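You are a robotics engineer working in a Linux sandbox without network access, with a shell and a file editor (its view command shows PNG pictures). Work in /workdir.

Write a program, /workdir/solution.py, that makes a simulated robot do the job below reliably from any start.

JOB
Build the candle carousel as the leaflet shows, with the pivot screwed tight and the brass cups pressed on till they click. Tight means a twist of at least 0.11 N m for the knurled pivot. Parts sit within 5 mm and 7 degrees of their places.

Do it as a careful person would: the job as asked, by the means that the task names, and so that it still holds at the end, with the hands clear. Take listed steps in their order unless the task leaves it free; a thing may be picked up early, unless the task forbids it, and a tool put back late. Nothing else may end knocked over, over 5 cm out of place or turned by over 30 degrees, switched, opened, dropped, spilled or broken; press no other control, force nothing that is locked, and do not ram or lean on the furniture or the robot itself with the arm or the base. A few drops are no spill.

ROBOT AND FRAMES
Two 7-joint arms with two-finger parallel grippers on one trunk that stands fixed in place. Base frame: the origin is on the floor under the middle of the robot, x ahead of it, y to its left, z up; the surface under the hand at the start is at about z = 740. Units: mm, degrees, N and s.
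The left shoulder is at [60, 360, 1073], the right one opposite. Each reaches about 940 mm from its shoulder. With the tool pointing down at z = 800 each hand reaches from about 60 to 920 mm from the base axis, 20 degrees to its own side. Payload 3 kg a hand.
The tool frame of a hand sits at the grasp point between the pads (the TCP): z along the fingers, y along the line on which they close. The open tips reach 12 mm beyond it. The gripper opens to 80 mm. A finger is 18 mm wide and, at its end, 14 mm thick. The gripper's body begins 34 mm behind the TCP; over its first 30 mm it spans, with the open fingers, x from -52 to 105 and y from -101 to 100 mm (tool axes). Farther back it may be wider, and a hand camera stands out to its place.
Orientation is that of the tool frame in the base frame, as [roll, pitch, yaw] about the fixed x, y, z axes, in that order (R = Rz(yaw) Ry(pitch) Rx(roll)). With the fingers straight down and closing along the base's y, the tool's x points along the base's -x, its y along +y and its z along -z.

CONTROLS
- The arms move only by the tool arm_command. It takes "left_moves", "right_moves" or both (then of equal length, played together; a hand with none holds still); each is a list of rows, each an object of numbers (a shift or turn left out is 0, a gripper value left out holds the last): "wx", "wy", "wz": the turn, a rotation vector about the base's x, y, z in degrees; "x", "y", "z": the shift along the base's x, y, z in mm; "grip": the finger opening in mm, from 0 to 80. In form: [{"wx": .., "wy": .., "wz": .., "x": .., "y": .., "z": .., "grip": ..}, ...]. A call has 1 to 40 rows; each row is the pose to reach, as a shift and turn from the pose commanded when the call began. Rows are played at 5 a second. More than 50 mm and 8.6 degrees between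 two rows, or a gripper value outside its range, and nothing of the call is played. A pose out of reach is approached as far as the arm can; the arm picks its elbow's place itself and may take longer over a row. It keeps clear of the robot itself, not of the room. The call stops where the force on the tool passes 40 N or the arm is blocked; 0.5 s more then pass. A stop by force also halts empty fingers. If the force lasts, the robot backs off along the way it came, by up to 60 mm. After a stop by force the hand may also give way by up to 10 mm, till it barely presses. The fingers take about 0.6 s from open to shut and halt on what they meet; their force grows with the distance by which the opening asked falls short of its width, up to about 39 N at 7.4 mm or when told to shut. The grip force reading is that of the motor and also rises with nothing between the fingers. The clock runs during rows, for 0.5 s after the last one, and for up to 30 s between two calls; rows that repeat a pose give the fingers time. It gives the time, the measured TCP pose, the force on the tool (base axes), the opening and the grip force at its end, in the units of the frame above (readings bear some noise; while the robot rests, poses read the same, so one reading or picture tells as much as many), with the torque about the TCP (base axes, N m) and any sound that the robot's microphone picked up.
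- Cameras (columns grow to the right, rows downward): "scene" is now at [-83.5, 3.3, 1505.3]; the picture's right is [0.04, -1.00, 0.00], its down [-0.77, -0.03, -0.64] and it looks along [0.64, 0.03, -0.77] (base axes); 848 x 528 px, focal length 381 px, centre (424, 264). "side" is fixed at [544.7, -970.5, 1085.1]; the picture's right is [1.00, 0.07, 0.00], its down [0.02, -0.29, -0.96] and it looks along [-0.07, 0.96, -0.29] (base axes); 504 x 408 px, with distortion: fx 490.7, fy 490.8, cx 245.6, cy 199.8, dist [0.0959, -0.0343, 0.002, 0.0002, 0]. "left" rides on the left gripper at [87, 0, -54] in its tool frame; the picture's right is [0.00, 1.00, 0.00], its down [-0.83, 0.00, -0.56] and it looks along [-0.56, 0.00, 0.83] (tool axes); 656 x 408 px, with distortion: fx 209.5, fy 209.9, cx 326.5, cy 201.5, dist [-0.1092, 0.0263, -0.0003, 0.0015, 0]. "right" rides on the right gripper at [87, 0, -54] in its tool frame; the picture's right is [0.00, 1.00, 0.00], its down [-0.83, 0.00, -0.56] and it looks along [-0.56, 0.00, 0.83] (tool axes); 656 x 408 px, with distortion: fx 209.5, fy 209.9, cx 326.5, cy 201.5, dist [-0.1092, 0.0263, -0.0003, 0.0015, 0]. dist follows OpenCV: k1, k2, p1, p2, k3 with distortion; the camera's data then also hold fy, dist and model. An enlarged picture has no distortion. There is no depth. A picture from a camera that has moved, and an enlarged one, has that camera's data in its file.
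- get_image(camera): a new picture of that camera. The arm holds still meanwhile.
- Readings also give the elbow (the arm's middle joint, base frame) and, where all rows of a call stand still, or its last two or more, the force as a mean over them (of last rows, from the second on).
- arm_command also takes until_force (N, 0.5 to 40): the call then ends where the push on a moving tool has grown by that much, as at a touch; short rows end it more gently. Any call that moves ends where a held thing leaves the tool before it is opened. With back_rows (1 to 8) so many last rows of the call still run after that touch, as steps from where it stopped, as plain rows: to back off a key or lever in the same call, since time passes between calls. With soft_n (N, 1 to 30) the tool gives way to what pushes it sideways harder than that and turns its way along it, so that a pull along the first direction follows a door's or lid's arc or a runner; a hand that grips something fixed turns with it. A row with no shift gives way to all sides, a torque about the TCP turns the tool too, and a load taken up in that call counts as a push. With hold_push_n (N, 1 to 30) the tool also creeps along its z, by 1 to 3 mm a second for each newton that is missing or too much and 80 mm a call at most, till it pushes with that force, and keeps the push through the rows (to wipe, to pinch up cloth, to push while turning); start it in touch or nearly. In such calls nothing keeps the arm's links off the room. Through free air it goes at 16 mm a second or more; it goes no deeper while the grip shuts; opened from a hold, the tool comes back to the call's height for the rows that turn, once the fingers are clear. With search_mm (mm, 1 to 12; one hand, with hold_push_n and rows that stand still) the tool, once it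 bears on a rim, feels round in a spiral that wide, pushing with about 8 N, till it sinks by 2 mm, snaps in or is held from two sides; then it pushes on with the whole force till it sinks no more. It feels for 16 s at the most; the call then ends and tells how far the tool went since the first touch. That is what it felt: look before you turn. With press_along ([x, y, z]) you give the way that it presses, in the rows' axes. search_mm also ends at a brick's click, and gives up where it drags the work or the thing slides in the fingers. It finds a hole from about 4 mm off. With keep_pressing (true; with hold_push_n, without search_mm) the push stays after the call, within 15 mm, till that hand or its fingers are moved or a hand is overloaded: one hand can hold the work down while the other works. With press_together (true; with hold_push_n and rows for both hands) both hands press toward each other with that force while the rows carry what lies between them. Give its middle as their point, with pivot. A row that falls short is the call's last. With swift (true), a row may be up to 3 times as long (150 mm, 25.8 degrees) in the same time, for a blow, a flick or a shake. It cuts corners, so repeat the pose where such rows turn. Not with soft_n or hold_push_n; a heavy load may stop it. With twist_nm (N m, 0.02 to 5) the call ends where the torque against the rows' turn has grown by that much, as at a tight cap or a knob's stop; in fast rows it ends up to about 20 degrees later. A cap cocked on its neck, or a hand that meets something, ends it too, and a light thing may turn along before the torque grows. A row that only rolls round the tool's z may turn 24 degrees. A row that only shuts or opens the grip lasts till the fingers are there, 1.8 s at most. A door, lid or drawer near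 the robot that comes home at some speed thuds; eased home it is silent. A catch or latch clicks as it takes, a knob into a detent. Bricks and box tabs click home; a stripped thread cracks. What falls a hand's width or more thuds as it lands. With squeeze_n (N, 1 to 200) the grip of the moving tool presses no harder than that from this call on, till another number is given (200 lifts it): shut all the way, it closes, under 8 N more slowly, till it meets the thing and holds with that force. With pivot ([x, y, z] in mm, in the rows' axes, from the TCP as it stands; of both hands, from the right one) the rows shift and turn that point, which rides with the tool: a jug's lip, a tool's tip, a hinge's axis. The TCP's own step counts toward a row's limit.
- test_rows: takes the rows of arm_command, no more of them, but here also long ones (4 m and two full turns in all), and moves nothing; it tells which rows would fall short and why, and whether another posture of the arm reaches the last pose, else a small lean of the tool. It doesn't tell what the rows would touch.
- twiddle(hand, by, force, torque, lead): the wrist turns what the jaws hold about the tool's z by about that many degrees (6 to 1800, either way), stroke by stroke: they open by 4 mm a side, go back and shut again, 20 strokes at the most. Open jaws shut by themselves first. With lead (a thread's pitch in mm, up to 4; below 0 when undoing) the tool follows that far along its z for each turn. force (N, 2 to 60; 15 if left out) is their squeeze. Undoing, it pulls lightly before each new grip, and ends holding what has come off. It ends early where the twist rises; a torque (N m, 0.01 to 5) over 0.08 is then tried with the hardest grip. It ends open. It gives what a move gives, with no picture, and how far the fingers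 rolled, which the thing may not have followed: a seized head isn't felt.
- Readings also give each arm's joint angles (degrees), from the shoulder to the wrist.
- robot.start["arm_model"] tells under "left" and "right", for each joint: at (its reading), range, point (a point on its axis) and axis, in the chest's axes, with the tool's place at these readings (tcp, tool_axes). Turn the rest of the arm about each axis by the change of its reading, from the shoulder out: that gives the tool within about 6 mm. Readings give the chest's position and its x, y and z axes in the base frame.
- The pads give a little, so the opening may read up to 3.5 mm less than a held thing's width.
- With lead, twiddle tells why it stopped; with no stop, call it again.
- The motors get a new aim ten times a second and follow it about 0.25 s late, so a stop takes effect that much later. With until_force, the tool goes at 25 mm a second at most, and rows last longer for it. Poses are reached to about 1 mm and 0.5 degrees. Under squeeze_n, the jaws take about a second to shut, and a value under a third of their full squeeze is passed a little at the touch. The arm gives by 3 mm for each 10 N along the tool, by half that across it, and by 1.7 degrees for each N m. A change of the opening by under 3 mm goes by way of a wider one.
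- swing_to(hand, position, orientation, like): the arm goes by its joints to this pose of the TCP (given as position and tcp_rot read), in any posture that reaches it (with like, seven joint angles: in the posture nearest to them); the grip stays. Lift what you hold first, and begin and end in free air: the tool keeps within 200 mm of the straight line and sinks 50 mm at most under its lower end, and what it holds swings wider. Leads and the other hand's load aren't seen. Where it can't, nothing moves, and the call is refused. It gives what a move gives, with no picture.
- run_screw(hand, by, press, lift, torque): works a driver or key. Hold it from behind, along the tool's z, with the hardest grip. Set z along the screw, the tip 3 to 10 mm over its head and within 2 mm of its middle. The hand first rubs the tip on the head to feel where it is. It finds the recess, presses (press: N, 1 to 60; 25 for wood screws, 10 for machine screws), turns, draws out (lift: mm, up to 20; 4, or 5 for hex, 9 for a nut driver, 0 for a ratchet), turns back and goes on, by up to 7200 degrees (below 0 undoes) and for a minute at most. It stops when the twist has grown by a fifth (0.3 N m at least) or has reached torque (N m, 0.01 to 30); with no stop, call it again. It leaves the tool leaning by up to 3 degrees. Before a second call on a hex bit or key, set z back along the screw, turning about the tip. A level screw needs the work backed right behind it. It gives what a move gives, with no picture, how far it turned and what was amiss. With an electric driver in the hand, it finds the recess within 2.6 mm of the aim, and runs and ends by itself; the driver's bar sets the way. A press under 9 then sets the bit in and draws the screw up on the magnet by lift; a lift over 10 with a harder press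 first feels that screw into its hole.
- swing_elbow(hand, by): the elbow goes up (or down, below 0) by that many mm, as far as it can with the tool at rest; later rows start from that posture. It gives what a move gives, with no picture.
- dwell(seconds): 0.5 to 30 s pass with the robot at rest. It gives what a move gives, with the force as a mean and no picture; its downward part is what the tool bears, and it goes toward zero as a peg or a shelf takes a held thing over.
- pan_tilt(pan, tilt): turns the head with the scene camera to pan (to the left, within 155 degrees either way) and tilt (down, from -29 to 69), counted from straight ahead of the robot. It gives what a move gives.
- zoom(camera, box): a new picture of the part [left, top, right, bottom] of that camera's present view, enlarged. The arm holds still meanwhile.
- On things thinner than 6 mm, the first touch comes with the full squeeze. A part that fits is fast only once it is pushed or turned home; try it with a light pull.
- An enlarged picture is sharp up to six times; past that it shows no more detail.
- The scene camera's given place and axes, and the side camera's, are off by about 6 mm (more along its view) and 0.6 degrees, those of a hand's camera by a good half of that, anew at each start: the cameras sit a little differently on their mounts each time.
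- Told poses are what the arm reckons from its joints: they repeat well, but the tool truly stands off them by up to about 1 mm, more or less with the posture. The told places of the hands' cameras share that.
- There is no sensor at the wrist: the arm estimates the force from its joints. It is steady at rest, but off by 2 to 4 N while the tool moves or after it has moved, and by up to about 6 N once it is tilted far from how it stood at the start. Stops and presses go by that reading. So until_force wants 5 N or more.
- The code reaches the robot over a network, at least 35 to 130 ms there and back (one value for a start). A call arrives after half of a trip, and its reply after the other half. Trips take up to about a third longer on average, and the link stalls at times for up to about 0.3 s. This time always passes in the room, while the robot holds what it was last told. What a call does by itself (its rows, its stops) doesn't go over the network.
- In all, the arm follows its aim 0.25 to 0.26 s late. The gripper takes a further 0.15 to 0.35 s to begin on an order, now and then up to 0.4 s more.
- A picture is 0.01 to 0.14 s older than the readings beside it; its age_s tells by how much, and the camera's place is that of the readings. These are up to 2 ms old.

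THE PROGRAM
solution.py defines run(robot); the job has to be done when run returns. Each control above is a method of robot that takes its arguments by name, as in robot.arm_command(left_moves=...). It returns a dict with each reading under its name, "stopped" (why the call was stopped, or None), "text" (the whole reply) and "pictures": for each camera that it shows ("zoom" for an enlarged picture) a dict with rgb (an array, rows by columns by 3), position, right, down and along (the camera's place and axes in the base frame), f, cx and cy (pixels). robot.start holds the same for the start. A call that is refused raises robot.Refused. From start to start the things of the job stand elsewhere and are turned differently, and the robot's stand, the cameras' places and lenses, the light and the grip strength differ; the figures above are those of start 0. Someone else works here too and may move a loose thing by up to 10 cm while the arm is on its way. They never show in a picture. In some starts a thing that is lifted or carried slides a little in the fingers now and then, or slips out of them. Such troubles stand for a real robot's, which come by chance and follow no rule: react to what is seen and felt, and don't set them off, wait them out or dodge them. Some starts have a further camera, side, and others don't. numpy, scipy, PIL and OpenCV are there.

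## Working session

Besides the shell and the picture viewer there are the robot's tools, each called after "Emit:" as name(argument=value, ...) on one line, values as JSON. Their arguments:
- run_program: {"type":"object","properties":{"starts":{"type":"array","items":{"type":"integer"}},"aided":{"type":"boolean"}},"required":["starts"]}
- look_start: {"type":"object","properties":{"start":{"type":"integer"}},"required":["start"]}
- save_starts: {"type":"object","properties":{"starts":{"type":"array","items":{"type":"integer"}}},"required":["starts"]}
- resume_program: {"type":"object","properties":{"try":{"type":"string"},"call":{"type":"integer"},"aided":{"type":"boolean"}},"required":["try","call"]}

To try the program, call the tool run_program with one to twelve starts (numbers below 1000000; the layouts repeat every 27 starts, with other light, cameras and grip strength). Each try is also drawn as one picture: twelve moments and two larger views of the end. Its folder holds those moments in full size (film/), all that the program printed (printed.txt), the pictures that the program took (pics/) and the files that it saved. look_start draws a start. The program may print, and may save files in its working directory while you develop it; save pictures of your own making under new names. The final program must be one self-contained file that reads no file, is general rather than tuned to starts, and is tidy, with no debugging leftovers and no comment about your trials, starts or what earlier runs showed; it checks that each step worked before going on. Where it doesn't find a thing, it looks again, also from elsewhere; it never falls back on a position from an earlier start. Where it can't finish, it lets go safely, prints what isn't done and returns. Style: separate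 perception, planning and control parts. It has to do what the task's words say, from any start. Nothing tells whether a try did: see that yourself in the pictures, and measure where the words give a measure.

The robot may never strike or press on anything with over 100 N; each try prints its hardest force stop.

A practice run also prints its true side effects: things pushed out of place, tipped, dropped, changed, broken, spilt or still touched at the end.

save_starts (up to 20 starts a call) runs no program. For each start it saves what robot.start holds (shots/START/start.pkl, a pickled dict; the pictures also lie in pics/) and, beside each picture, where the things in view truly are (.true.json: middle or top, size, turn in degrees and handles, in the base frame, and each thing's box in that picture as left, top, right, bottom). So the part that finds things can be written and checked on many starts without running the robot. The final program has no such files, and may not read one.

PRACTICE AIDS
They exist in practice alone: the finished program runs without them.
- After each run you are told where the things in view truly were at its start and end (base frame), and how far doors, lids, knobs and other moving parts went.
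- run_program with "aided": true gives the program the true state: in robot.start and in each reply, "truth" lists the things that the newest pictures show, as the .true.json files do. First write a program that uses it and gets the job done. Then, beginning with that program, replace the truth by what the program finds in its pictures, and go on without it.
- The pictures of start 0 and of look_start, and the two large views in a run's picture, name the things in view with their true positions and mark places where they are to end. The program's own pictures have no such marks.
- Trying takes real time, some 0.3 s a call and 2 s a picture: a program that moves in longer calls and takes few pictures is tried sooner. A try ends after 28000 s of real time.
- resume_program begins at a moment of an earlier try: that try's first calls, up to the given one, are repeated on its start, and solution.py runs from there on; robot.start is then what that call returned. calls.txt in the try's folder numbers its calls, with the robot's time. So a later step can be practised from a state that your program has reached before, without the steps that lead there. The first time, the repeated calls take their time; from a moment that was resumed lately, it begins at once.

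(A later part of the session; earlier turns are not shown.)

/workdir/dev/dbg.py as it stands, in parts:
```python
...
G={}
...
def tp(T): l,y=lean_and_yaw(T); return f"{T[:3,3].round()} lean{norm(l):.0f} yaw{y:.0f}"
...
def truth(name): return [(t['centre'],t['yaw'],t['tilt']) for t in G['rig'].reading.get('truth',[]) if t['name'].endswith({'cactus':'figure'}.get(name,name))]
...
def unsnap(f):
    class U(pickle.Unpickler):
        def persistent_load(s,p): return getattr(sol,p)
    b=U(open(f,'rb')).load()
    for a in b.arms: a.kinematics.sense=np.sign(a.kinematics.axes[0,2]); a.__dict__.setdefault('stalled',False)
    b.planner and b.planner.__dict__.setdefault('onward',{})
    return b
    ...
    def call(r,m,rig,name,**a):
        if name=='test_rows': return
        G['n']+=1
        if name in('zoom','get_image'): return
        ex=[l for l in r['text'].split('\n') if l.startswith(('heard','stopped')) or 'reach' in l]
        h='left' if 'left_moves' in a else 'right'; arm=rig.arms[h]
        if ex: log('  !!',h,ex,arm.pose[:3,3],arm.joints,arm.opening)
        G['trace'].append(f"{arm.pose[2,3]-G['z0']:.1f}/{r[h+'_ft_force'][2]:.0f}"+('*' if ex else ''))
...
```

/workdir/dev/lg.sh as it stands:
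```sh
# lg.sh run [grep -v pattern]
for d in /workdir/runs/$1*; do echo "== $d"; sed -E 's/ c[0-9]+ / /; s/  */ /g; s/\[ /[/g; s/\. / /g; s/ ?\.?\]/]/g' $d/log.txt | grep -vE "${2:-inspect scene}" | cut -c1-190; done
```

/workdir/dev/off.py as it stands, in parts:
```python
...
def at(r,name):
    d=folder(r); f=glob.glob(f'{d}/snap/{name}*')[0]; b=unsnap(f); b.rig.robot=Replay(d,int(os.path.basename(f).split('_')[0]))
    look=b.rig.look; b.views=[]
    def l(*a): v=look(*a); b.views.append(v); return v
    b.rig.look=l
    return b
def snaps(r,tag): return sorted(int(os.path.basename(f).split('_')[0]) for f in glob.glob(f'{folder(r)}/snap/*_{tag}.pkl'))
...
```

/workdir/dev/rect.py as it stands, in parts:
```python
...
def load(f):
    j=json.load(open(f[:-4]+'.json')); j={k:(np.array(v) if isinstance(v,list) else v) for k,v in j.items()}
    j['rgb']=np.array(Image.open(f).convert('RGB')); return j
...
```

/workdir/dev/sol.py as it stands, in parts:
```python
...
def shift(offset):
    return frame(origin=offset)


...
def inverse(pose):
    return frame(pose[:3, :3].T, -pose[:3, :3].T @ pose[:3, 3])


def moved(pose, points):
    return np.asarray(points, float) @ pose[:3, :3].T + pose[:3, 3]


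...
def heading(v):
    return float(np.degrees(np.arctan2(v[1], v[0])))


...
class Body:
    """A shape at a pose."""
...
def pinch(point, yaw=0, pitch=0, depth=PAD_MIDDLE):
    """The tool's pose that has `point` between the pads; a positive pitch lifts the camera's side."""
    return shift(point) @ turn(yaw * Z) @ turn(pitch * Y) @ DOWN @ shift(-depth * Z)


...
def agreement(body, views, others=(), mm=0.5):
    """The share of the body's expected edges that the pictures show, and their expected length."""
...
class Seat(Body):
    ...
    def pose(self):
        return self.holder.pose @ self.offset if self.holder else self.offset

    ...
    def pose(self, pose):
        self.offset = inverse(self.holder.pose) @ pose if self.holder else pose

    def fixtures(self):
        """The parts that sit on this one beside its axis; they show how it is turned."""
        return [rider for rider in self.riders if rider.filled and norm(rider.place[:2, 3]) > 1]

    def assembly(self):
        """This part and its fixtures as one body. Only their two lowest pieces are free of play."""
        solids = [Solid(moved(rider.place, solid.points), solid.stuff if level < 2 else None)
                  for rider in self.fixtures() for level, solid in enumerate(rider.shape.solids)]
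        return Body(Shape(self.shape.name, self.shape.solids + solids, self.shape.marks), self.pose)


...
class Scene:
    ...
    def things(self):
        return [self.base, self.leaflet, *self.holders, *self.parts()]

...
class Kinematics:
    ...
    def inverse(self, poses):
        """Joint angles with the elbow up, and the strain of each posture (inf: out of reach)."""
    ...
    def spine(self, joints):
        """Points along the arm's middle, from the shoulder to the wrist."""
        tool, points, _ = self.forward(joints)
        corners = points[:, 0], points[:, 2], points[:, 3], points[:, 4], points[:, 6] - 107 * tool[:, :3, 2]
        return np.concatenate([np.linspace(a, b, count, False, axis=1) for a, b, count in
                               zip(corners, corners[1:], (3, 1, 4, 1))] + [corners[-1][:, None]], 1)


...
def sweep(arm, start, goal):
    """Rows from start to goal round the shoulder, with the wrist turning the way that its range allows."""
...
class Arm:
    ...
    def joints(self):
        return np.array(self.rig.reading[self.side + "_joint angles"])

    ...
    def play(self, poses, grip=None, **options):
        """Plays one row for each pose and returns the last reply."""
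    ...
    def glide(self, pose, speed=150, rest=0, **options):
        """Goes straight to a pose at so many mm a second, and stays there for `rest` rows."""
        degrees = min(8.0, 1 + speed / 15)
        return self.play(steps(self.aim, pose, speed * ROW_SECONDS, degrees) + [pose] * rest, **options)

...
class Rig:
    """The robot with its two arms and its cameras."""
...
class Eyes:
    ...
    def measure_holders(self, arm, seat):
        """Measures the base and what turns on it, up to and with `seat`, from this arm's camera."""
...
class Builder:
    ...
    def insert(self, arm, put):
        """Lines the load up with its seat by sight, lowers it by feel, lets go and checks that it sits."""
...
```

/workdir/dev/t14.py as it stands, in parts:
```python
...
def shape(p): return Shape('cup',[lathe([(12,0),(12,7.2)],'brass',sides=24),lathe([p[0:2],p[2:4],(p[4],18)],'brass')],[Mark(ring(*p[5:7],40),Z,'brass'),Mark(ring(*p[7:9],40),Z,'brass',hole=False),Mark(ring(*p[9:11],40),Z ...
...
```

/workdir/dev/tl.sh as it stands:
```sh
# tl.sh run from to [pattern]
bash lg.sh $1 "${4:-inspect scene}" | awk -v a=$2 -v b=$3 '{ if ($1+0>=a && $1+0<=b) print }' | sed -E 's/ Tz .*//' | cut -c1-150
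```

View /workdir/v/a.png

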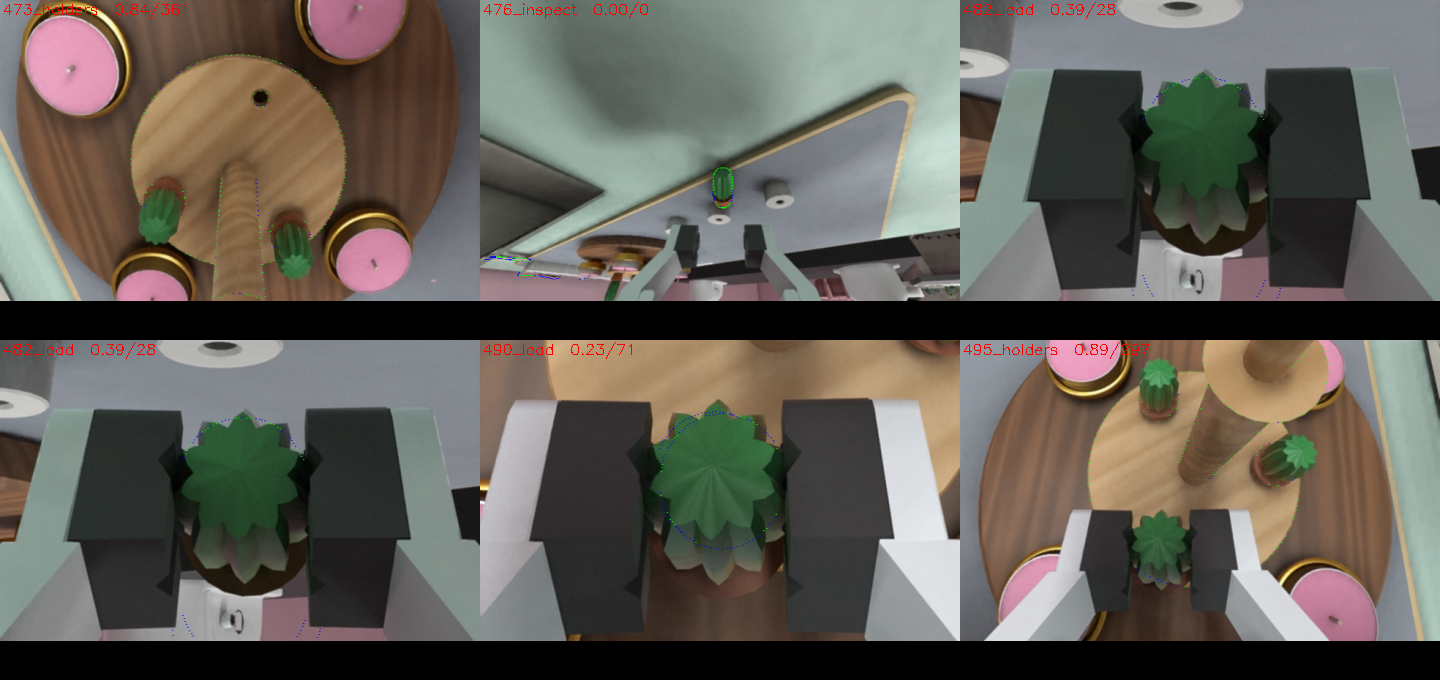

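```bash
cd /workdir/dev; cat > t11.py <<'E'
from off import *
for d in sorted(glob.glob('/workdir/runs/02[02]_*')):
    o=[]
    for f in glob.glob(d+'/snap/*.pkl'):
        b=unsnap(f)
        if not b.scene: continue
        a=b.arms[0]; s=650-moved(inverse(b.scene.origin),a.kinematics.spine(a.joints[None])[0])[:,1]
        o.append((round(s[4]),round(s[8]),tp(a.pose),int(a.joints[2])))
    o=sorted(set(o)); print(d[14:],o[0],[x for x in o if x[0]>o[0][0]+12][0],min(o,key=lambda x:x[1]))
E
python t11.py; python - <<'E'
from PIL import Image
im=Image.open('/workdir/runs/022_start11/film/02_119s.png'); print(im.size); im.save('/workdir/v/a.png')
E
```

```text
020_start0 (260, 315, '[ 380.  360. 1243.] lean0 yaw0', -12) (289, 321, '[ 380.  360. 1243.] lean0 yaw0', -7) (260, 315, '[ 380.  360. 1243.] lean0 yaw0', -12)
020_start3 (185, 337, '[ 379.  360. 1243.] lean0 yaw-0', 149) (201, 464, '[440. 166. 852.] lean13 yaw-120', 77) (185, 337, '[ 379.  360. 1243.] lean0 yaw-0', 149)
022_start11 (120, 134, '[591. 427. 807.] lean11 yaw-93', 30) (195, 397, '[432.  66. 808.] lean28 yaw-92', 52) (126, 126, '[588. 441. 802.] lean12 yaw-92', 25)
(640, 400)Traceback (most recent call last):
  File "/workdir/dev/t11.py", line 9, in <module>
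    o=sorted(set(o)); print(d[14:],o[0],[x for x in o if x[0]>o[0][0]+12][0],min(o,key=lambda x:x[1]))
                                        ~~~~~~~~~~~~~~~~~~~~~~~~~~~~~~~~~^^^
IndexError: list index out of range
```

View /workdir/v/a.png

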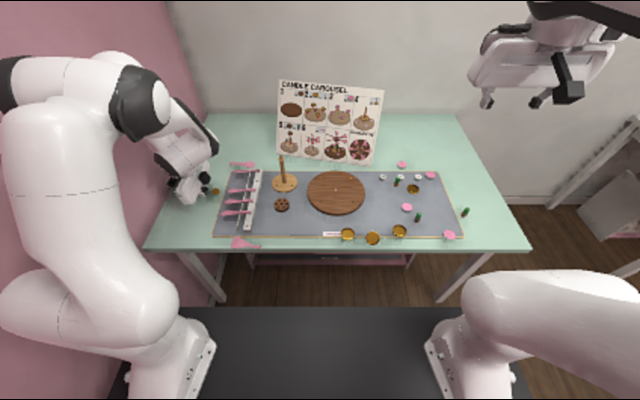

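```bash
cd /workdir/dev; grep -h " cal left" /workdir/runs/02[01]_*/log.txt /workdir/runs/01[89]_*/log.txt -H | sed -E 's/.*runs.([0-9a-z_]+).log.*\] +\[([^]]*)\] t.*/\1 \2/' | sort -k3 -n | tail -3; cat > /workdir/solution.py <<'E'
import sys; sys.path.insert(0,'/workdir/dev')
from dbg import *
def run(robot):
    rig=Rig(robot); a=rig.arms['left']
    def P(p,yaw,pitch=0): return pinch(p,yaw,pitch)
    def go(goal,n):
        rows=sweep(a,a.aim,goal); o=[]
        for i in range(0,len(rows),n):
            try: a.play(rows[i:i+n])
            except Mishap as m: o.append(str(m)[-40:]); break
            o.append(int(rig.reading['left_elbow'][1]))
        j=a.kinematics.inverse([goal])[0]
        print(tp(goal),o,'nom',int(a.kinematics.spine(j)[0][4,1]),a.joints.astype(int),f"t{rig.reading['time']:.0f}")
    go(a.rest,40)
    go(P((588,441,1000),-92,12),4)
    go(P((575,-62,1050),-165,80),4)
    go(a.rest,4)
    go(P((470,220,1000),-90),4)
    go(P((620,-60,1000),-160),4)
    go(P((500,300,1000),-160),4)
    rig.call('swing_elbow',hand='left',by=60); print(rig.reading['left_elbow'],a.joints)
    a.glide(shift(-40*Z)@a.aim); print(rig.reading['left_elbow'],a.joints)
    go(P((500,300,1000),150),4)
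    go(a.rest,4)
E
```

```text
021_start22 732.6  41.2 766.1
020_start3 484.   90.3 767.3
021_start17 732.2  90.8 766.6
```

Emit:
run_program(starts=[0], aided=true)

```text
start 0: the program ran to its end; ended at 56 s after 36 calls; force stops 1, the hardest at 45 N; side effects: none; picture: runs/023_start0/film.png
truly, at the start (base frame, mm): carousel turntable middle [629.0, 271.0, 823.0], turned 89.0 degrees; wooden cactus figure middle [718.0, -319.0, 766.0], turned 122.0 degrees; wooden cactus figure middle [537.0, -305.0, 775.0], turned -7.0 degrees; wooden cactus figure middle [658.0, -150.0, 783.0], turned 128.0 degrees; round pink tealight middle [450.0, -197.0, 757.0], turned -55.0 degrees; round pink tealight middle [680.0, -377.0, 757.0], turned 76.0 degrees; round pink tealight middle [568.0, -262.0, 757.0], turned -89.0 degrees; round pink tealight middle [587.0, -354.0, 757.0], turned -26.0 degrees; vane hub middle [518.0, 240.0, 757.0], turned -90.0 degrees; pink vane middle [418.0, 392.0, 771.0], turned 90.0 degrees; pink vane middle [470.0, 392.0, 771.0], turned 90.0 degrees; pink vane middle [522.0, 392.0, 771.0], turned 90.0 degrees; pink vane middle [574.0, 392.0, 771.0], turned 90.0 degrees; pink vane middle [626.0, 392.0, 771.0], turned 90.0 degrees; pink vane middle [739.0, 360.0, 747.0], turned -109.0 degrees; knurled pivot middle [454.0, 291.0, 788.0], turned 131.0 degrees
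truly, at the end (base frame, mm): carousel turntable middle [629.0, 271.0, 823.0], turned 89.0 degrees; wooden cactus figure middle [718.0, -319.0, 766.0], turned 122.0 degrees; wooden cactus figure middle [537.0, -305.0, 775.0], turned -7.0 degrees; wooden cactus figure middle [658.0, -150.0, 783.0], turned 128.0 degrees; round pink tealight middle [450.0, -197.0, 757.0], turned -55.0 degrees; round pink tealight middle [680.0, -377.0, 757.0], turned 76.0 degrees; round pink tealight middle [568.0, -262.0, 757.0], turned -89.0 degrees; round pink tealight middle [587.0, -354.0, 757.0], turned -26.0 degrees; vane hub middle [518.0, 240.0, 757.0], turned -90.0 degrees; pink vane middle [418.0, 392.0, 771.0], turned 90.0 degrees; pink vane middle [470.0, 392.0, 771.0], turned 90.0 degrees; pink vane middle [522.0, 392.0, 771.0], turned 90.0 degrees; pink vane middle [574.0, 392.0, 771.0], turned 90.0 degrees; pink vane middle [626.0, 392.0, 771.0], turned 90.0 degrees; pink vane middle [739.0, 360.0, 747.0], turned -109.0 degrees; knurled pivot middle [454.0, 291.0, 788.0], turned 131.0 degrees
[ 380.  360. 1243.] lean0 yaw-0 [355] nom 360 [ -1 -42   0 131   0  90   0] t2
[ 588.  440. 1003.] lean12 yaw-92 [372, 378, 369, 366] nom 369 [  8   1 -14 127 -14  49 -88] t7
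[ 572.  -63. 1051.] lean80 yaw-165 [354, 329, 285, 'e commanded pose is now the measured one'] nom 209 [ 31   9   4 122 -93  44 -40] t13
[ 380.  360. 1243.] lean0 yaw-0 [324, 367, 405, 423, 416, 407] nom 360 [ 12 -42  -8 131  -5  91   6] t21
[ 470.  220. 1003.] lean0 yaw-90 [421, 423, 396, 386] nom 359 [ 38 -15 -19 144  -6  50 -66] t26
[ 620.  -60. 1003.] lean0 yaw-160 [325, 242, 'the left arm stopped: out of reach'] nom 221 [-14  65  83  83 -64  87 -91] t35
[ 500.  300. 1003.] lean0 yaw-160 [455, 566, 'e commanded pose is now the measured one'] nom 358 [ -78   61  102  132  -61   79 -104] t40
[170.9, 572.0, 1294.9] [ -82.    48.5  101.9  133.7  -51.7   69.7 -110.4]
[182.9, 571.0, 1290.0] [ -79.5   48.3   96.   135.6  -55.3   65.1 -109. ]
[ 500.  300. 1003.] lean0 yaw150 [595, 'e commanded pose is now the measured one'] nom 358 [ -86   55  102  137  -58   72 -141] t46
[ 380.  360. 1243.] lean0 yaw-0 [598, 591, 574, 553, 530, 543, 540] nom 360 [-130   52  150  130  -22   97   27] t56
```

```bash
cd /workdir/dev; python - <<'E'
s=open('/workdir/solution.py').read()
s=s.replace("    go(a.rest,40)\n","    r=rig.arms['right']; r.play(sweep(r,r.aim,r.rest)); go(a.rest,40)\n")
s=s.replace("    rig.call('swing_elbow',hand='left',by=60); print(","    print(rig.call('swing_elbow',hand='left',by=60)['text'][:200],")
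s+='''    for g in (P((470,220,1000),-90),P((620,-60,1000),-160),P((500,300,1000),-160),P((500,300,1000),150),a.rest): go(g,40)
'''
open('/workdir/solution.py','w').write(s)
E
```

```text
(no output)
```

Emit:
run_program(starts=[3], aided=true)

```text
start 3: the program ran to its end; ended at 74 s after 42 calls; force stops 0; side effects: none; picture: runs/024_start3/film.png
truly, at the start (base frame, mm): carousel turntable middle [533.0, 290.0, 823.0], turned -90.0 degrees; wooden cactus figure middle [570.0, -337.0, 775.0], turned 7.0 degrees; wooden cactus figure middle [660.0, -211.0, 766.0], turned -127.0 degrees; wooden cactus figure middle [263.0, -203.0, 766.0], turned 24.0 degrees; round pink tealight middle [741.0, -231.0, 748.0], turned 94.0 degrees; round pink tealight middle [292.0, -148.0, 757.0], turned 31.0 degrees; round pink tealight middle [284.0, -255.0, 756.0], turned 159.0 degrees; round pink tealight middle [437.0, -259.0, 757.0], turned -44.0 degrees; vane hub middle [418.0, 290.0, 757.0], turned -90.0 degrees; pink vane middle [363.0, 512.0, 751.0], turned -113.0 degrees; pink vane middle [677.0, 364.0, 746.0], turned 9.0 degrees; pink vane middle [422.0, 442.0, 771.0], turned 90.0 degrees; pink vane middle [474.0, 442.0, 771.0], turned 90.0 degrees; pink vane middle [597.0, 445.0, 751.0], turned -20.0 degrees; pink vane middle [326.0, 312.0, 755.0], turned -108.0 degrees; knurled pivot middle [264.0, 25.0, 779.0], turned -114.0 degrees
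truly, at the end (base frame, mm): carousel turntable middle [533.0, 290.0, 823.0], turned -90.0 degrees; wooden cactus figure middle [570.0, -337.0, 775.0], turned 7.0 degrees; wooden cactus figure middle [660.0, -211.0, 766.0], turned -127.0 degrees; wooden cactus figure middle [263.0, -203.0, 766.0], turned 24.0 degrees; round pink tealight middle [741.0, -231.0, 748.0], turned 94.0 degrees; round pink tealight middle [292.0, -148.0, 757.0], turned 31.0 degrees; round pink tealight middle [284.0, -255.0, 756.0], turned 159.0 degrees; round pink tealight middle [437.0, -259.0, 757.0], turned -44.0 degrees; vane hub middle [418.0, 290.0, 757.0], turned -90.0 degrees; pink vane middle [363.0, 512.0, 751.0], turned -113.0 degrees; pink vane middle [677.0, 364.0, 746.0], turned 9.0 degrees; pink vane middle [422.0, 442.0, 771.0], turned 90.0 degrees; pink vane middle [474.0, 442.0, 771.0], turned 90.0 degrees; pink vane middle [597.0, 445.0, 751.0], turned -20.0 degrees; pink vane middle [326.0, 312.0, 755.0], turned -108.0 degrees; knurled pivot middle [264.0, 25.0, 779.0], turned -114.0 degrees
[ 380.  360. 1243.] lean0 yaw-0 [364] nom 360 [  1 -42   0 131   0  90   0] t4
[ 588.  440. 1003.] lean12 yaw-92 [379, 383, 369, 365] nom 369 [ 11   1 -17 127 -15  50 -88] t10
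[ 572.  -63. 1051.] lean80 yaw-165 [354, 329, 280, 226] nom 209 [ 45  18   8 115 -99  69 -47] t17
[ 380.  360. 1243.] lean0 yaw-0 [283, 345, 403, 444, 456, 437] nom 360 [ 21 -44 -13 131  -9  91  11] t27
[ 470.  220. 1003.] lean0 yaw-90 [454, 454, 422, 408] nom 359 [ 51 -17 -32 144 -12  50 -62] t32
[ 620.  -60. 1003.] lean0 yaw-160 [323, 224, 190] nom 221 [  53   31  -21   85   12   64 -130] t36
[ 500.  300. 1003.] lean0 yaw-160 [242, 322, 409] nom 358 [  43  -15  -35  143  -11   49 -143] t42
time: 43.1
left_position: [500.4, 299.8, 1003.7]
left_tcp_rot: [179.9, -0.1, 20.0]
left_ft_force: [0.1, 1.5, -0.9]
left_torque: [-0.05, 0.11, 0.04]
left_grip_width: 79.9
left_gripper_force: 0.2
left_j [78.9, 408.0, 1395.1] [  43.7  -15.4  -35.6  143.3  -11.7   49.8 -143.3]
[100.0, 390.1, 1396.0] [  44.4  -10.4  -37.1  145.7   -9.2   42.9 -145.5]
[ 500.  300. 1003.] lean0 yaw150 [400, 418] nom 358 [  49  -16  -40  142  -13   50 -192] t47
[ 380.  360. 1243.] lean0 yaw-0 [430, 439, 435, 422, 406, 382, 354] nom 360 [ -1 -42   1 131   0  90   0] t57
[ 470.  220. 1003.] lean0 yaw-90 [365] nom 359 [ 23 -14  -4 145  -1  49 -70] t60
[ 620.  -60. 1003.] lean0 yaw-160 [227] nom 221 [  33   30    4   84   -2   64 -121] t62
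[ 500.  300. 1003.] lean0 yaw-160 [364] nom 358 [  12  -12   -4  143   -1   49 -151] t65
[ 500.  300. 1003.] lean0 yaw150 [371] nom 358 [  18  -12  -10  143   -3   49 -199] t68
[ 380.  360. 1243.] lean0 yaw-0 [274] nom 360 [-23 -44  15 131  10  92 -12] t74
```

```bash
cd /workdir/dev; cat > hd.py <<'E'
"""hd.py runs...: replay measure_holders, list doubtful results"""
from off import *
from multiprocessing import Pool
def one(a):
    run,n=a; b=at(run,f'{n}_holders'); e=b.eyes; sc=b.scene; arm,seat=e.args
    chain=[sc.base]+[s for s in (seat.holder,seat) if s and getattr(s.shape,'repeat',0) in(60,120)]
    before=[s.pose for s in chain]; held=[Body(arm.load.shape,arm.pose@arm.load.pose)] if arm.load else []; r=''
    try: e.measure_holders(arm,seat)
    except (Mishap,KeyError,AttributeError) as x: r='FAIL'
    o=[]
    for s,p,v in zip(chain,before,b.views):
        sh,L=agreement(s.assembly(),[v],[t for t in sc.things() if t is not s and t not in s.fixtures()]+held); d,ang=gap(p,s.pose)
        if r or sh<.68 or d>3.5 or ang>3 or L<80: o.append(f'{run[9:]}#{n+1} {s.shape.name[:4]} {r}{sh:.2f}/{L:.0f} d{d:.0f} a{ang:.0f};')
    return o
if __name__=='__main__':
    runs=sys.argv[1:] or ['020_start0','022_start11','022_start5','022_start15','022_start22']
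    A=[(r,n) for r in runs for n in snaps(r,'holders')]; print(len(A),*sum(Pool(2).map(one,A),[]))
E
time python hd.py
```

```text
429 0#351 base 0.70/850 d4 a0; 0#534 turn 0.00/0 d1 a0; 0#539 turn 0.00/0 d1 a0; 0#539 hub 0.94/46 d1 a0; 0#567 turn 0.00/0 d1 a0; 0#572 turn 0.00/0 d1 a0; 0#586 hub 0.60/375 d2 a1; 0#633 turn 0.00/0 d2 a1; 0#638 turn 0.00/0 d0 a0; 0#652 hub 0.60/462 d1 a0; 0#666 hub 0.56/489 d1 a0; 0#671 hub 0.61/454 d1 a0; 0#717 hub 0.92/652 d1 a61; 11#502 base 0.90/848 d4 a1; 11#590 base 0.90/775 d4 a0; 11#926 turn 0.61/21 d2 a0; 11#931 turn 0.64/42 d1 a1; 11#931 hub 0.96/45 d1 a1; 11#959 turn 0.68/43 d1 a0; 11#964 turn 0.79/51 d2 a0; 11#991 turn 1.00/38 d1 a0; 11#996 turn 1.00/47 d1 a0; 11#1010 hub 0.65/459 d1 a0; 11#1058 turn 0.00/0 d1 a1; 11#1063 turn 0.00/0 d2 a0; 11#1069 turn 0.00/0 d2 a0; 11#1069 hub 0.88/210 d2 a120; 11#1075 turn 0.00/0 d2 a0; 11#1099 turn 0.00/0 d2 a0; 11#1130 turn 1.00/28 d2 a0; 11#1136 hub 0.88/490 d3 a120; 11#1161 turn 0.98/74 d3 a0; 11#1166 hub 0.90/599 d3 a60; 11#1183 hub 0.93/653 d1 a60; 5#235 base 0.94/922 d4 a0; 5#238 base 0.98/850 d4 a0; 5#247 base 0.89/1153 d4 a0; 5#285 base 0.94/864 d4 a0; 5#466 turn 0.84/380 d4 a0; 5#474 base 0.81/1074 d4 a0; 5#474 turn 0.84/361 d4 a4; 15#250 base 0.99/496 d4 a0; 15#381 base 1.00/129 d1 a5; 15#387 base 0.75/206 d1 a44; 15#390 base 0.97/145 d3 a4; 15#394 base FAIL0.38/193 d0 a0; 15#400 base 0.97/221 d1 a30; 15#403 base 0.97/173 d0 a30; 15#409 base FAIL0.45/192 d0 a0; 15#415 base 0.96/215 d0 a30; 15#419 base 0.81/171 d2 a12; 15#422 base 0.77/145 d1 a12; 22#303 base 0.99/426 d1 a14;
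real	2m24.814s
user	4m18.183s
sys	0m1.416s
```

```bash
cd /workdir/dev; bash tl.sh 022_start15 195 320 | awk 'NR%6==1' | cut -c1-120 | head -12;  bash tl.sh 022_start15 440 520 | cut -c1-130 | head -22; python sh.py 022_start15 381 387 394 409 419 422
```

```text
206s #115 holder base [776.6 -111.6 767.4] t0.1 y-0.7 0.97/766
217s #128 holder base [776.8 -112.1 766.3] t0.0 y-0.7 0.99/475
223s #140 holder base [776.5 -112.2 766.5] t0.1 y-0.8 1.00/470
230s #152 holder base [776.6 -112.9 766.5] t0.0 y-1.4 0.99/494
237s #164 holder base [775.9 -112.8 766.2] t0.0 y-2.0 0.99/493
252s #180 holder base [775.9 -115 766.2] t0.0 y-2.3 0.97/494
259s #192 holder base [775.7 -114.7 766.3] t0.0 y-2.4 1.00/467
266s #204 holder base [775.9 -115 766.4] t0.0 y-2.6 0.99/486
272s #216 holder base [775.2 -115.2 766.4] t0.0 y-3.6 0.98/494
284s #230 holder base [775.3 -117.4 766.4] t0.0 y-3.9 0.99/656
294s #244 holder base [775.3 -116.7 766.3] t0.0 y-4.1 1.00/479
301s #256 holder base [775.7 -117.6 766.2] t0.0 y-4.5 0.98/488
441s #377 load cup w44.3 0.92 d [0.8 -1 -0.6] [-0.1 0.2 -0.7]
441s #378 holder base [778.2 -120.1 768] t0.0 y-10.6 0.71/206
443s #380 load cup w44.3 0.87 d [-0.2 -0.3 -0.1] [0.1 0 -0.1]
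443s #383 >> trying again: the base isn't where it was
443s #384 load cup w44.3 0.89 d [-0 0 0.1] [0 -0 0]
446s #386 load cup w44.3 0.94 d [0.2 -0 0.2] [-0.1 -0.1 0]
446s #387 holder base [777.7 -122.1 769.2] t0.1 y-8.7 0.78/175
448s #389 load cup w44.3 0.92 d [-0.3 -0.1 -0.2] [0 0.1 -0]
448s #390 holder base [778 -121.2 768.6] t0.0 y-35.3 0.57/140
448s #390 >> trying again: the cup or its seat has moved
448s #391 load cup w44.3 0.90 d [-0.1 -0 0] [0 -0 -0]
452s #393 load cup w44.3 0.92 d [0.1 0.3 0.3] [-0.1 0 0.1]
452s #396 >> trying again: the base isn't where it was
452s #397 load cup w44.3 0.92 d [-0.1 0.1 0.1] [-0 -0 0]
457s #399 load cup w44.3 0.87 d [0.1 -0.7 -0.2] [-0 -0 -0.2]
457s #400 holder base [779 -120.5 767.6] t0.1 y-35.3 0.84/255
459s #402 load cup w44.3 0.86 d [0 -0.3 -0] [-0.1 0.1 -0]
459s #405 >> trying again: the base isn't where it was
459s #406 load cup w44.3 0.86 d [-0.1 0 0.1] [-0 -0 0]
464s #408 load cup w44.3 0.91 d [-0.2 0.9 -0.2] [0.4 -0 0.7]
464s #411 >> trying again: the base isn't where it was
464s #412 load cup w44.3 0.92 d [-0.1 0.1 -0.1] [-0 0 0]
```

View /workdir/v/a.png

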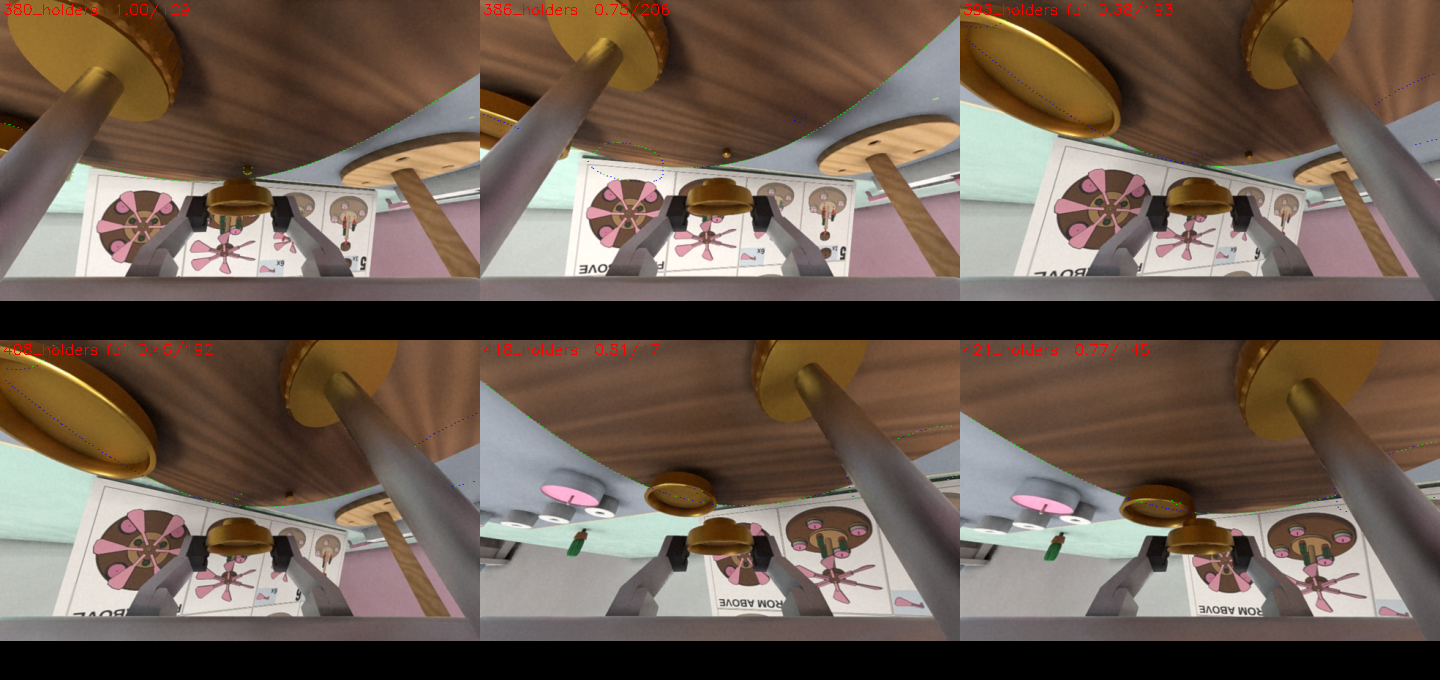

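```bash
cd /workdir/dev; for r in 020_start0 022_start11 022_start5 022_start15 022_start22; do echo $r $(grep -B200 "is tight" /workdir/runs/$r/log.txt | tac | awk '/confirm pivot/{exit} /holder base/{print}' | tac | sed -E 's/.* y(-?[0-9.]+) .*Tz (.*)/\1|\2/' | awk '{a[NR]=$0} END{printf "n=%d ",NR; for(i=(NR>14?NR-14:1);i<=NR;i++) printf "%s ",a[i]}'); grep "confirm pivot" /workdir/runs/$r/log.txt | cut -d' ' -f1,6-; done
```

```text
020_start0 n=12 -1.1|-0.13 -1.3|-0.05 -1.2|-0.03 -1.2|-0.03 -1.2|0.06 -1.2|0.02 -1.1|0.05 -1.2|0.11 -1.4|0.06 -1.3|0.26 -3.1|0.27 -5.0|0.23
99s pivot True [582.8  40.1 806.1] ([583.0, 40.0, 810.0], 116.0, 0)
186s pivot True [584.1  38.5 806.1] ([583.0, 39.0, 806.0], 134.0, 0)
022_start11 n=13 -1.4|0.12 -1.7|0.13 -1.4|0.2 -1.7|0.15 -1.9|0.38 -1.8|0.39 -2.0|0.54 -2.0|0.37 -2.1|0.35 -2.0|0.34 -2.0|0.55 -2.1|0.49 -2.1|0.53
318s pivot True [583.5 -60.4 806.6] ([584.0, -61.0, 810.0], 174.0, 0)
409s pivot True [583.7 -61.8 806.7] ([584.0, -62.0, 806.0], -164.0, 0)
022_start5 n=13 -0.2|-0.38 -0.2|-0.22 -0.7|-0.16 -0.9|-0.07 -0.5|-0.2 -0.8|-0.04 -0.5|-0.21 -0.7|-0.16 -0.6|-0.11 -0.7|0.1 -0.8|0.11 -1.2|0.21 -1.5|0.2
111s pivot True [633.5  40.2 806.4] ([633.0, 41.0, 810.0], -78.0, 0)
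200s pivot True [637.9  34.9 806. ] ([635.0, 37.0, 806.0], -57.0, 0)
022_start15 n=76 -3.9|-0.11 -4.3|0.06 -4.1|0.03 -4.5|-0.05 -4.4|-0.01 -4.4|0.05 -4.6|0.04 -4.6|0.19 -4.7|0.08 -4.6|0.14 -4.8|-0.03 -5.0|0.09 -5.2|0.16 -5.7|0.11 -5.9|0.19
117s pivot True [ 782.4 -109.8  806.7] ([782.0, -110.0, 810.0], 140.0, 0)
206s pivot True [ 776.7 -111.6  806.4] ([779.0, -111.0, 806.0], 161.0, 0)
022_start22 n=16 -0.3|-0.05 -0.3|0.0 -0.4|-0.03 -0.4|0.02 -0.8|0.07 -0.8|0.11 -1.0|0.12 -1.2|-0.06 -1.1|0.01 -1.2|0.03 -1.1|0.09 -1.4|0.2 -1.9|-0.09 -1.8|0.01 -2.7|-0.14
113s pivot True [731.6  41.4 804.9] ([732.0, 40.0, 810.0], 92.0, 0)
200s pivot True [732.6  40.6 805.2] ([732.0, 40.0, 806.0], 115.0, 0)
```

```bash
cd /workdir/dev; cat > t15.py <<'E'
from off import *
for run in sys.argv[1:] or ['020_start0','022_start11','022_start5','022_start15','022_start22']:
    o=[]; n0=snaps(run,'confirm')[1]
    for n in snaps(run,'holders'):
        if n<n0: continue
        b=at(run,f'{n}_holders'); G['rig']=b.rig; t=truth('pivot'); arm=b.eyes.args[0]; r=b.rig.reading
        o.append(f"{t and t[0][1]}/{heading(b.scene.base.pose[:3,0]):.1f}")
        if b.tight: break
        last=(arm.side,tp(arm.pose),arm.opening,r[arm.side+'_gripper_force'],r[arm.side+'_ft_force'],(arm.pose[:3,3]-arm.aim[:3,3]))
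    print(run,*(o if len(o)<20 else o[:16]+o[16::8]+o[-2:]),'\n   ',*last)
E
python t15.py; grep -rn -i "strip\|tight" /workdir/dev/*.md /workdir/dev/notes* 2>/dev/null | head
```

```text
020_start0 134.0/-1.3 134.0/-1.1 131.0/-1.3 129.0/-1.2 126.0/-1.2 124.0/-1.2 121.0/-1.2 119.0/-1.1 117.0/-1.2 114.0/-1.4 112.0/-1.3 111.0/-3.1 111.0/-5.0 
    left [587.  40. 783.] lean38 yaw36 24.2 38.9 [-0.8, 0.1, 0.2] [ 0.2 -0.5 -0.1]
022_start11 -164.0/-1.5 -164.0/-1.4 -167.0/-1.7 -169.0/-1.4 -172.0/-1.7 -174.0/-1.9 -177.0/-1.8 -179.0/-2.0 178.0/-2.0 176.0/-2.1 174.0/-2.0 172.0/-2.0 172.0/-2.1 172.0/-2.1 
    right [584. -60. 784.] lean38 yaw33 25.2 43.3 [1.0, 1.9, -1.6] [-0.1  1.8  1.1]
022_start5 -57.0/-0.4 -57.0/-0.2 -59.0/-0.2 -62.0/-0.7 -64.0/-0.9 -66.0/-0.5 -69.0/-0.8 -71.0/-0.5 -74.0/-0.7 -76.0/-0.6 -79.0/-0.7 -80.0/-0.8 -80.0/-1.2 -80.0/-1.5 
    left [634.  35. 783.] lean38 yaw-117 25.2 37.7 [1.2, 0.8, -0.3] [ 0.   0.4 -0. ]
022_start15 161.0/-0.7 161.0/-0.8 161.0/-0.7 161.0/-0.6 161.0/-0.8 161.0/-0.7 159.0/-0.7 157.0/-0.6 155.0/-0.7 152.0/-0.8 150.0/-0.7 148.0/-0.8 145.0/-1.0 143.0/-1.1 140.0/-1.1 138.0/-1.6 138.0/-1.3 137.0/-1.9 137.0/-2.4 137.0/-2.7 136.0/-3.6 136.0/-4.0 135.0/-4.1 134.0/-4.8 134.0/-5.7 134.0/-5.9 
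    right [ 774. -114.  783.] lean38 yaw125 25.1 22.0 [0.0, 4.3, 0.6] [-0.5  2.   0.4]
022_start22 115.0/-1.4 115.0/-0.7 113.0/-0.3 110.0/-0.3 108.0/-0.4 105.0/-0.4 103.0/-0.8 100.0/-0.8 98.0/-1.0 95.0/-1.2 93.0/-1.1 92.0/-1.2 91.0/-1.1 91.0/-1.4 91.0/-1.9 90.0/-1.8 90.0/-2.7 
    right [728.  38. 784.] lean38 yaw175 25.1 27.8 [-0.3, 0.7, 0.2] [-0.1 -0.   0.7]
```

```bash
cd /workdir/runs; grep -l twiddle */calls.txt; ls | tr '\n' ' '; for d in $(grep -l -E "twiddle|torque" 00*/solution.py); do r=$(dirname $d); echo "== $r $(wc -l < $r/printed.txt)"; done
```

```text
009_start0/calls.txt
010_start0/calls.txt
011_start0/calls.txt
012_start0/calls.txt
013_start0/calls.txt
003_start3 004_start0 005_start0 006_start0 007_start10 007_start11 007_start23 008_start0 009_start0 010_start0 011_start0 012_start0 013_start0 014_start0 015_start0 015_start11 015_start20 015_start5 016_start5 017_start11 017_start15 017_start18 017_start19 017_start2 017_start20 017_start23 017_start27 017_start3 017_start7 018_start0 019_start0 020_start0 020_start3 021_start1 021_start15 021_start17 021_start19 021_start21 021_start22 021_start25 021_start26 021_start4 022_start11 022_start15 022_start22 022_start5 023_start0 024_start3 == 004_start0 39
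== 009_start0 38
```

```bash
cd /workdir/runs; for r in 009 010 011 012 013; do echo "== $r"; tail -22 ${r}_start0/solution.py | cut -c1-170 | tail -9; tail -9 ${r}_start0/printed.txt | cut -c1-230; done | head -95
```

```text
== 009
    a=r.arms['left']; pv=r.tb('pivot',PIVOT)[0]
    r.pick('left',pv,lambda b:TP(b.pose[:3,3]+52*Z,0),30)
    r.carry('left',pv,r.upright(pv,base.pose[:3,3]+30*Z),900)
    r.see(['left','scene'],[pv,base],2,[doubt(1,2),doubt(1.5,.2)],scr=[cup]); a.held=inverse(a.pose)@pv.pose; print(a.held)
    T=r.upright(pv,base.pose[:3,3])@inverse(a.held); print('goal',T[:3,3])
    a.glide(shift(14*Z)@T,30,rest=3); r.loud=True
    for z in(12,10,8,7): a.glide(shift(z*Z)@T,5,rest=1)
    for k in range(3):
        r.call('twiddle',hand='left',by=720,force=30,torque=0.14,lead=1.0); print(r.truth('pivot'))
#58 78.1 arm  [578.   38.8 828.7] F[ 1.4 -0.5 -0.7] Tz0.08 w5.5 
#59 79.3 arm  [578.1  38.9 827.1] F[ 0.3 -0.2 -2.5] Tz0.05 w5.5 
#60 80.3 arm  [578.2  38.8 825.7] F[ 1.3 -2.6 -1.3] Tz0.05 w5.5 
#61 140.2 twi {'hand': 'left', 'by': 720, 'force': 30, 'torque': 0.14, 'lead': 1.0} [578.7  40.  824.6] F[ 0.6 -1.3 -0.8] Tz0.02 w12.5 fingers rolled: 596.0 | strokes: 9
[([579.0, 40.0, 809.0], 151.0, 0)]
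#62 190.9 twi {'hand': 'left', 'by': 720, 'force': 30, 'torque': 0.14, 'lead': 1.0} [579.6  40.5 822.8] F[ 1.9 -0.9 -2. ] Tz-0.04 w12.7 fingers rolled: 720.0 | strokes: 5
[([580.0, 41.0, 807.0], 139.0, 0)]
#63 232.3 twi {'hand': 'left', 'by': 720, 'force': 30, 'torque': 0.14, 'lead': 1.0} [580.1  42.  823. ] F[ 0.3 -0.1 -2.8] Tz0.12 w12.2 fingers rolled: 281.0 | strokes: 4 | stopped: the twist at the wrist rose to the torque asked f
[([581.0, 42.0, 806.0], -114.0, 0)]
== 010
    a.glide(shift(1*Z)@a.pose); a.grip(30); a.glide(shift(40*Z)@a.aim,80,rest=3); print(r.truth('turntable')); tt=r.tb('turntable',TURNTABLE)[0]
    r.see(['left','scene'],[tt,base],2,[doubt(1,2),doubt(1.5,.2)],scr=[cup])
    r.pick('left',hub,lambda b:TP(b.pose[:3,3]+15*Z,90),68)
    r.carry('left',hub,r.upright(hub,moved(tt.pose,160*Z),-90),1030)
    r.see(['left','scene'],[hub,tt],2,[doubt(1,2),doubt(1.5,2)],scr=[cup]); a.held=inverse(a.pose)@hub.pose
    T=r.upright(hub,moved(tt.pose,128*Z))@inverse(a.held)
    lower(r,a,T,(22,19,16,13,10,7,4,2,0,-2,-4,-6),12)
    a.glide(shift(.5*Z)@a.pose); a.grip(68); a.glide(shift(40*Z)@a.aim,80,rest=3); print(r.truth('turntable'),r.truth('hub'))
    print('real',time.time()-t0,r.reading['time'])
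[([581.0, 42.0, 857.0], 88.0, 0)]
  see [('turntable', '[582.21  41.39 782.85] tilt 0.2 yaw 88.3', ['0.86/214', '0.96/218']), ('base', '[581.9   41.96 767.13] tilt 0.0 yaw -0.7', ['0.99/212', '0.93/225'])] [0.19 0.1  0.28 0.05 0.09 0.37]
  see [('hub', '[519.07 239.5  749.58] tilt 0.5 yaw -90.0', ['0.94/260'])] [0.06 0.15 0.14 0.21 0.25 0.22]
#79 346.4 arm {'squeeze_n': 200} [519.3 239.7 764.1] F[ 2.  -2.6 -1.8] Tz-0.03 w55.2 
  see [('hub', '[519.94 239.26 799.26] tilt 0.5 yaw -90.0', ['0.95/253'])] [0.05 0.14 0.08 0.14 0.16 0.26]
  see [('hub', '[583.05  42.61 942.8 ] tilt 0.4 yaw 179.8', ['1.00/248', '0.62/216']), ('turntable', '[582.47  41.74 782.51] tilt 0.1 yaw 88.3', ['0.84/187', '0.94/207'])] [0.17 0.06 0.1  0.17 0.15 0.25]
22:21.8/-2 19:19.4/-2 16:15.5/-3 13:13.2/-1 10:10.0/-2 7:7.2/-1 4:4.3/-2 2:1.8/-3 0:1.0/2 -2:1.0/6 -4:1.0/11 -6:1.0/13
[([581.0, 42.0, 857.0], 88.0, 0)] [([581.0, 42.0, 919.0], 180.0, 0)]
real 126.89882922172546 378.8
== 011
    c,yaw,_=r.truth('vane')[5]; v=fitvane(r,['scene'],c,yaw)
    a.glide(TP([700,380,1100],70))
    G=lambda b:shift(moved(b.pose,[16,0,4.25])+5*Z)@turn(heading(b.pose[:3,0])*Z)@turn(rpy(b.pose)[1]*Y)@TP([0,0,0],180)
    r.pick('left',v,G,24); r.see(['left'],[v],8,[doubt(3,30)]); print(rpy(v.pose))
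    h=hand_shape(80); P=box((-60,115),(-110,110),(-170,15)).points
    for T in (turn(-40*Y)@turn(90*Z)@turn(90*X)@turn(0*Z),):
        pass
    for yaw,pitch in((0,0),(90,0),(170,0)):
        R.glide(shift([480,-120,1080])@turn(35*Y)@TP([0,0,0],yaw),rest=3); r.look('scene',moved(R.pose,P)); print(R.pose.round(4).tolist())
vane 0.9468574339685817 [758.46 406.55 748.58] [ -31.66    9.14 -107.47]
  see [('vane', '[753.8  403.63 753.3 ] tilt 31.3 yaw -107.6', ['0.98/223'])] [0.09 0.09 0.27 0.31 0.87 0.2 ]
#40 438.1 arm {'squeeze_n': 200} [751.  387.6 760.7] F[ 1.2 -0.1  0.1] Tz0.17 w7.2 
  see [('vane', '[753.31 404.74 803.66] tilt 28.8 yaw -105.5', ['0.48/181'])] [0.36 0.13 0.42 0.92 2.61 0.87]
  see [('vane', '[756.47 403.02 803.68] tilt 6.3 yaw -108.0', ['1.00/192'])] [0.13 0.08 0.17 0.22 0.4  0.15]
[  -1.42    6.13 -108.02]
[[-0.8202, 0.002, -0.5721, 480.2], [-0.0, 1.0, 0.0035, -120.4], [0.5721, 0.0029, -0.8201, 1080.2], [0.0, 0.0, 0.0, 1.0]]
[[0.0, -0.8171, -0.5764, 480.4], [-1.0, 0.001, -0.0014, -120.0], [0.0017, 0.5764, -0.8171, 1080.1], [0.0, 0.0, 0.0, 1.0]]
[[0.8065, -0.1404, -0.5743, 480.3], [-0.1744, -0.9847, -0.0041, -120.1], [-0.565, 0.1034, -0.8186, 1080.2], [0.0, 0.0, 0.0, 1.0]]
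== 012
def run(robot):
    r=mk(robot); base=r.base; a=r.arms['left']
    def by():
        v=r.look('left',base.points); fit([base],[v],4,[doubt([4,4,.5],[.1,.1,10])]); return f'base {ps(base.pose)}'
    print(by(), robot.dwell(seconds=1)['left_torque'])
    a.grip(0,squeeze_n=200); T=a.aim
    for d in (0,1,2,3,4,6,8,10,13,16,20,25,30,28,26,24,22):
        rep=a.glide(T@turn(d*Z),30,rest=4); print(d,f"{turn_of(inverse(T)@a.pose)[2]:.1f}",rep['left_torque'],rep['left_ft_force'],rep['left_gripper_force'],r.truth('pivo
    a.grip(14); print(robot.dwell(seconds=1)['text'])
right_mean force: [0.07, 1.53, -0.44]
right_torque: [-0.3, 0.08, 0.05]
right_grip_width: 58.3
right_gripper_force: 0.0
right_joint angles: [33.7, -50.8, -30.9, 151.9, -24.2, 75.9, 19.0]
right_elbow: [-83.0, -507.0, 1327.1]
chest position: [0.1, -0.0, 1073.2]
chest axes: [[1.0, 0.0, 0.0], [0.0, 1.0, 0.0], [0.0, 0.0, 1.0]]
head pan, tilt: [2.4, 50.2]
== 013
    G=lambda:TP(base.pose[:3,3]+14*Z,150,35)
    a.glide(shift(80*Z)@G()); a.glide(shift(25*Z)@G(),60,rest=3); print(by()); a.glide(G(),40,rest=3)
    print(robot.dwell(seconds=1)['left_torque'])
    a.grip(0,squeeze_n=200); T=a.aim; c=base.pose[:3,3].copy(); print(by())
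    for d in (0,2,4,6,8,11,14,17,20,25,30,35,40):
        rep=a.glide(turn(-d*Z,c)@T,30); print(d,rep['left_torque'][2],r.truth('pivot')[0][1],by())
    for tw in (.1,.15,.2,.25,.3,.4):
        rep=a.play([turn(-d*Z,c)@a.aim for d in np.arange(1,7)],twist_nm=tw); a.grip(32); q=robot.dwell(seconds=.5)['left_torque'][2]; a.grip(0); print(q,r.truth('pivot')
    a.grip(40)
0.15 -136.0 [583.1  41.7] -8.4
#43 270.5 arm {'twist_nm': 0.2} [581.9  42.9 782.3] F[-0.1 -1.7 -1.6] Tz0.0 w23.8 stopped in row 2 (left hand): the torque grew by the amount asked; the commanded pose is now the measured one
0.03 -137.0 [582.9  41.8] -8.8
#47 275.2 arm {'twist_nm': 0.25} [582.   43.  782.3] F[-0.4 -3.1  1. ] Tz0.09 w23.8 stopped in row 2 (left hand): the torque grew by the amount asked; the commanded pose is now the measured one
0.07 -137.0 [583.   41.9] -9.1
#51 279.9 arm {'twist_nm': 0.3} [582.   43.  782.3] F[ 1.5 -1.6 -0.2] Tz-0.15 w23.8 stopped in row 3 (left hand): the torque grew by the amount asked; the commanded pose is now the measured one
0.06 -137.0 [583.1  42. ] -9.6
#55 285.3 arm {'twist_nm': 0.4} [582.   43.2 782.3] F[ 0.3 -1.3  0.1] Tz-0.08 w23.8 stopped in row 4 (left hand): the torque grew by the amount asked; the commanded pose is now the measured one
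0.03 -139.0 [582.9  42. ] -11.6
```

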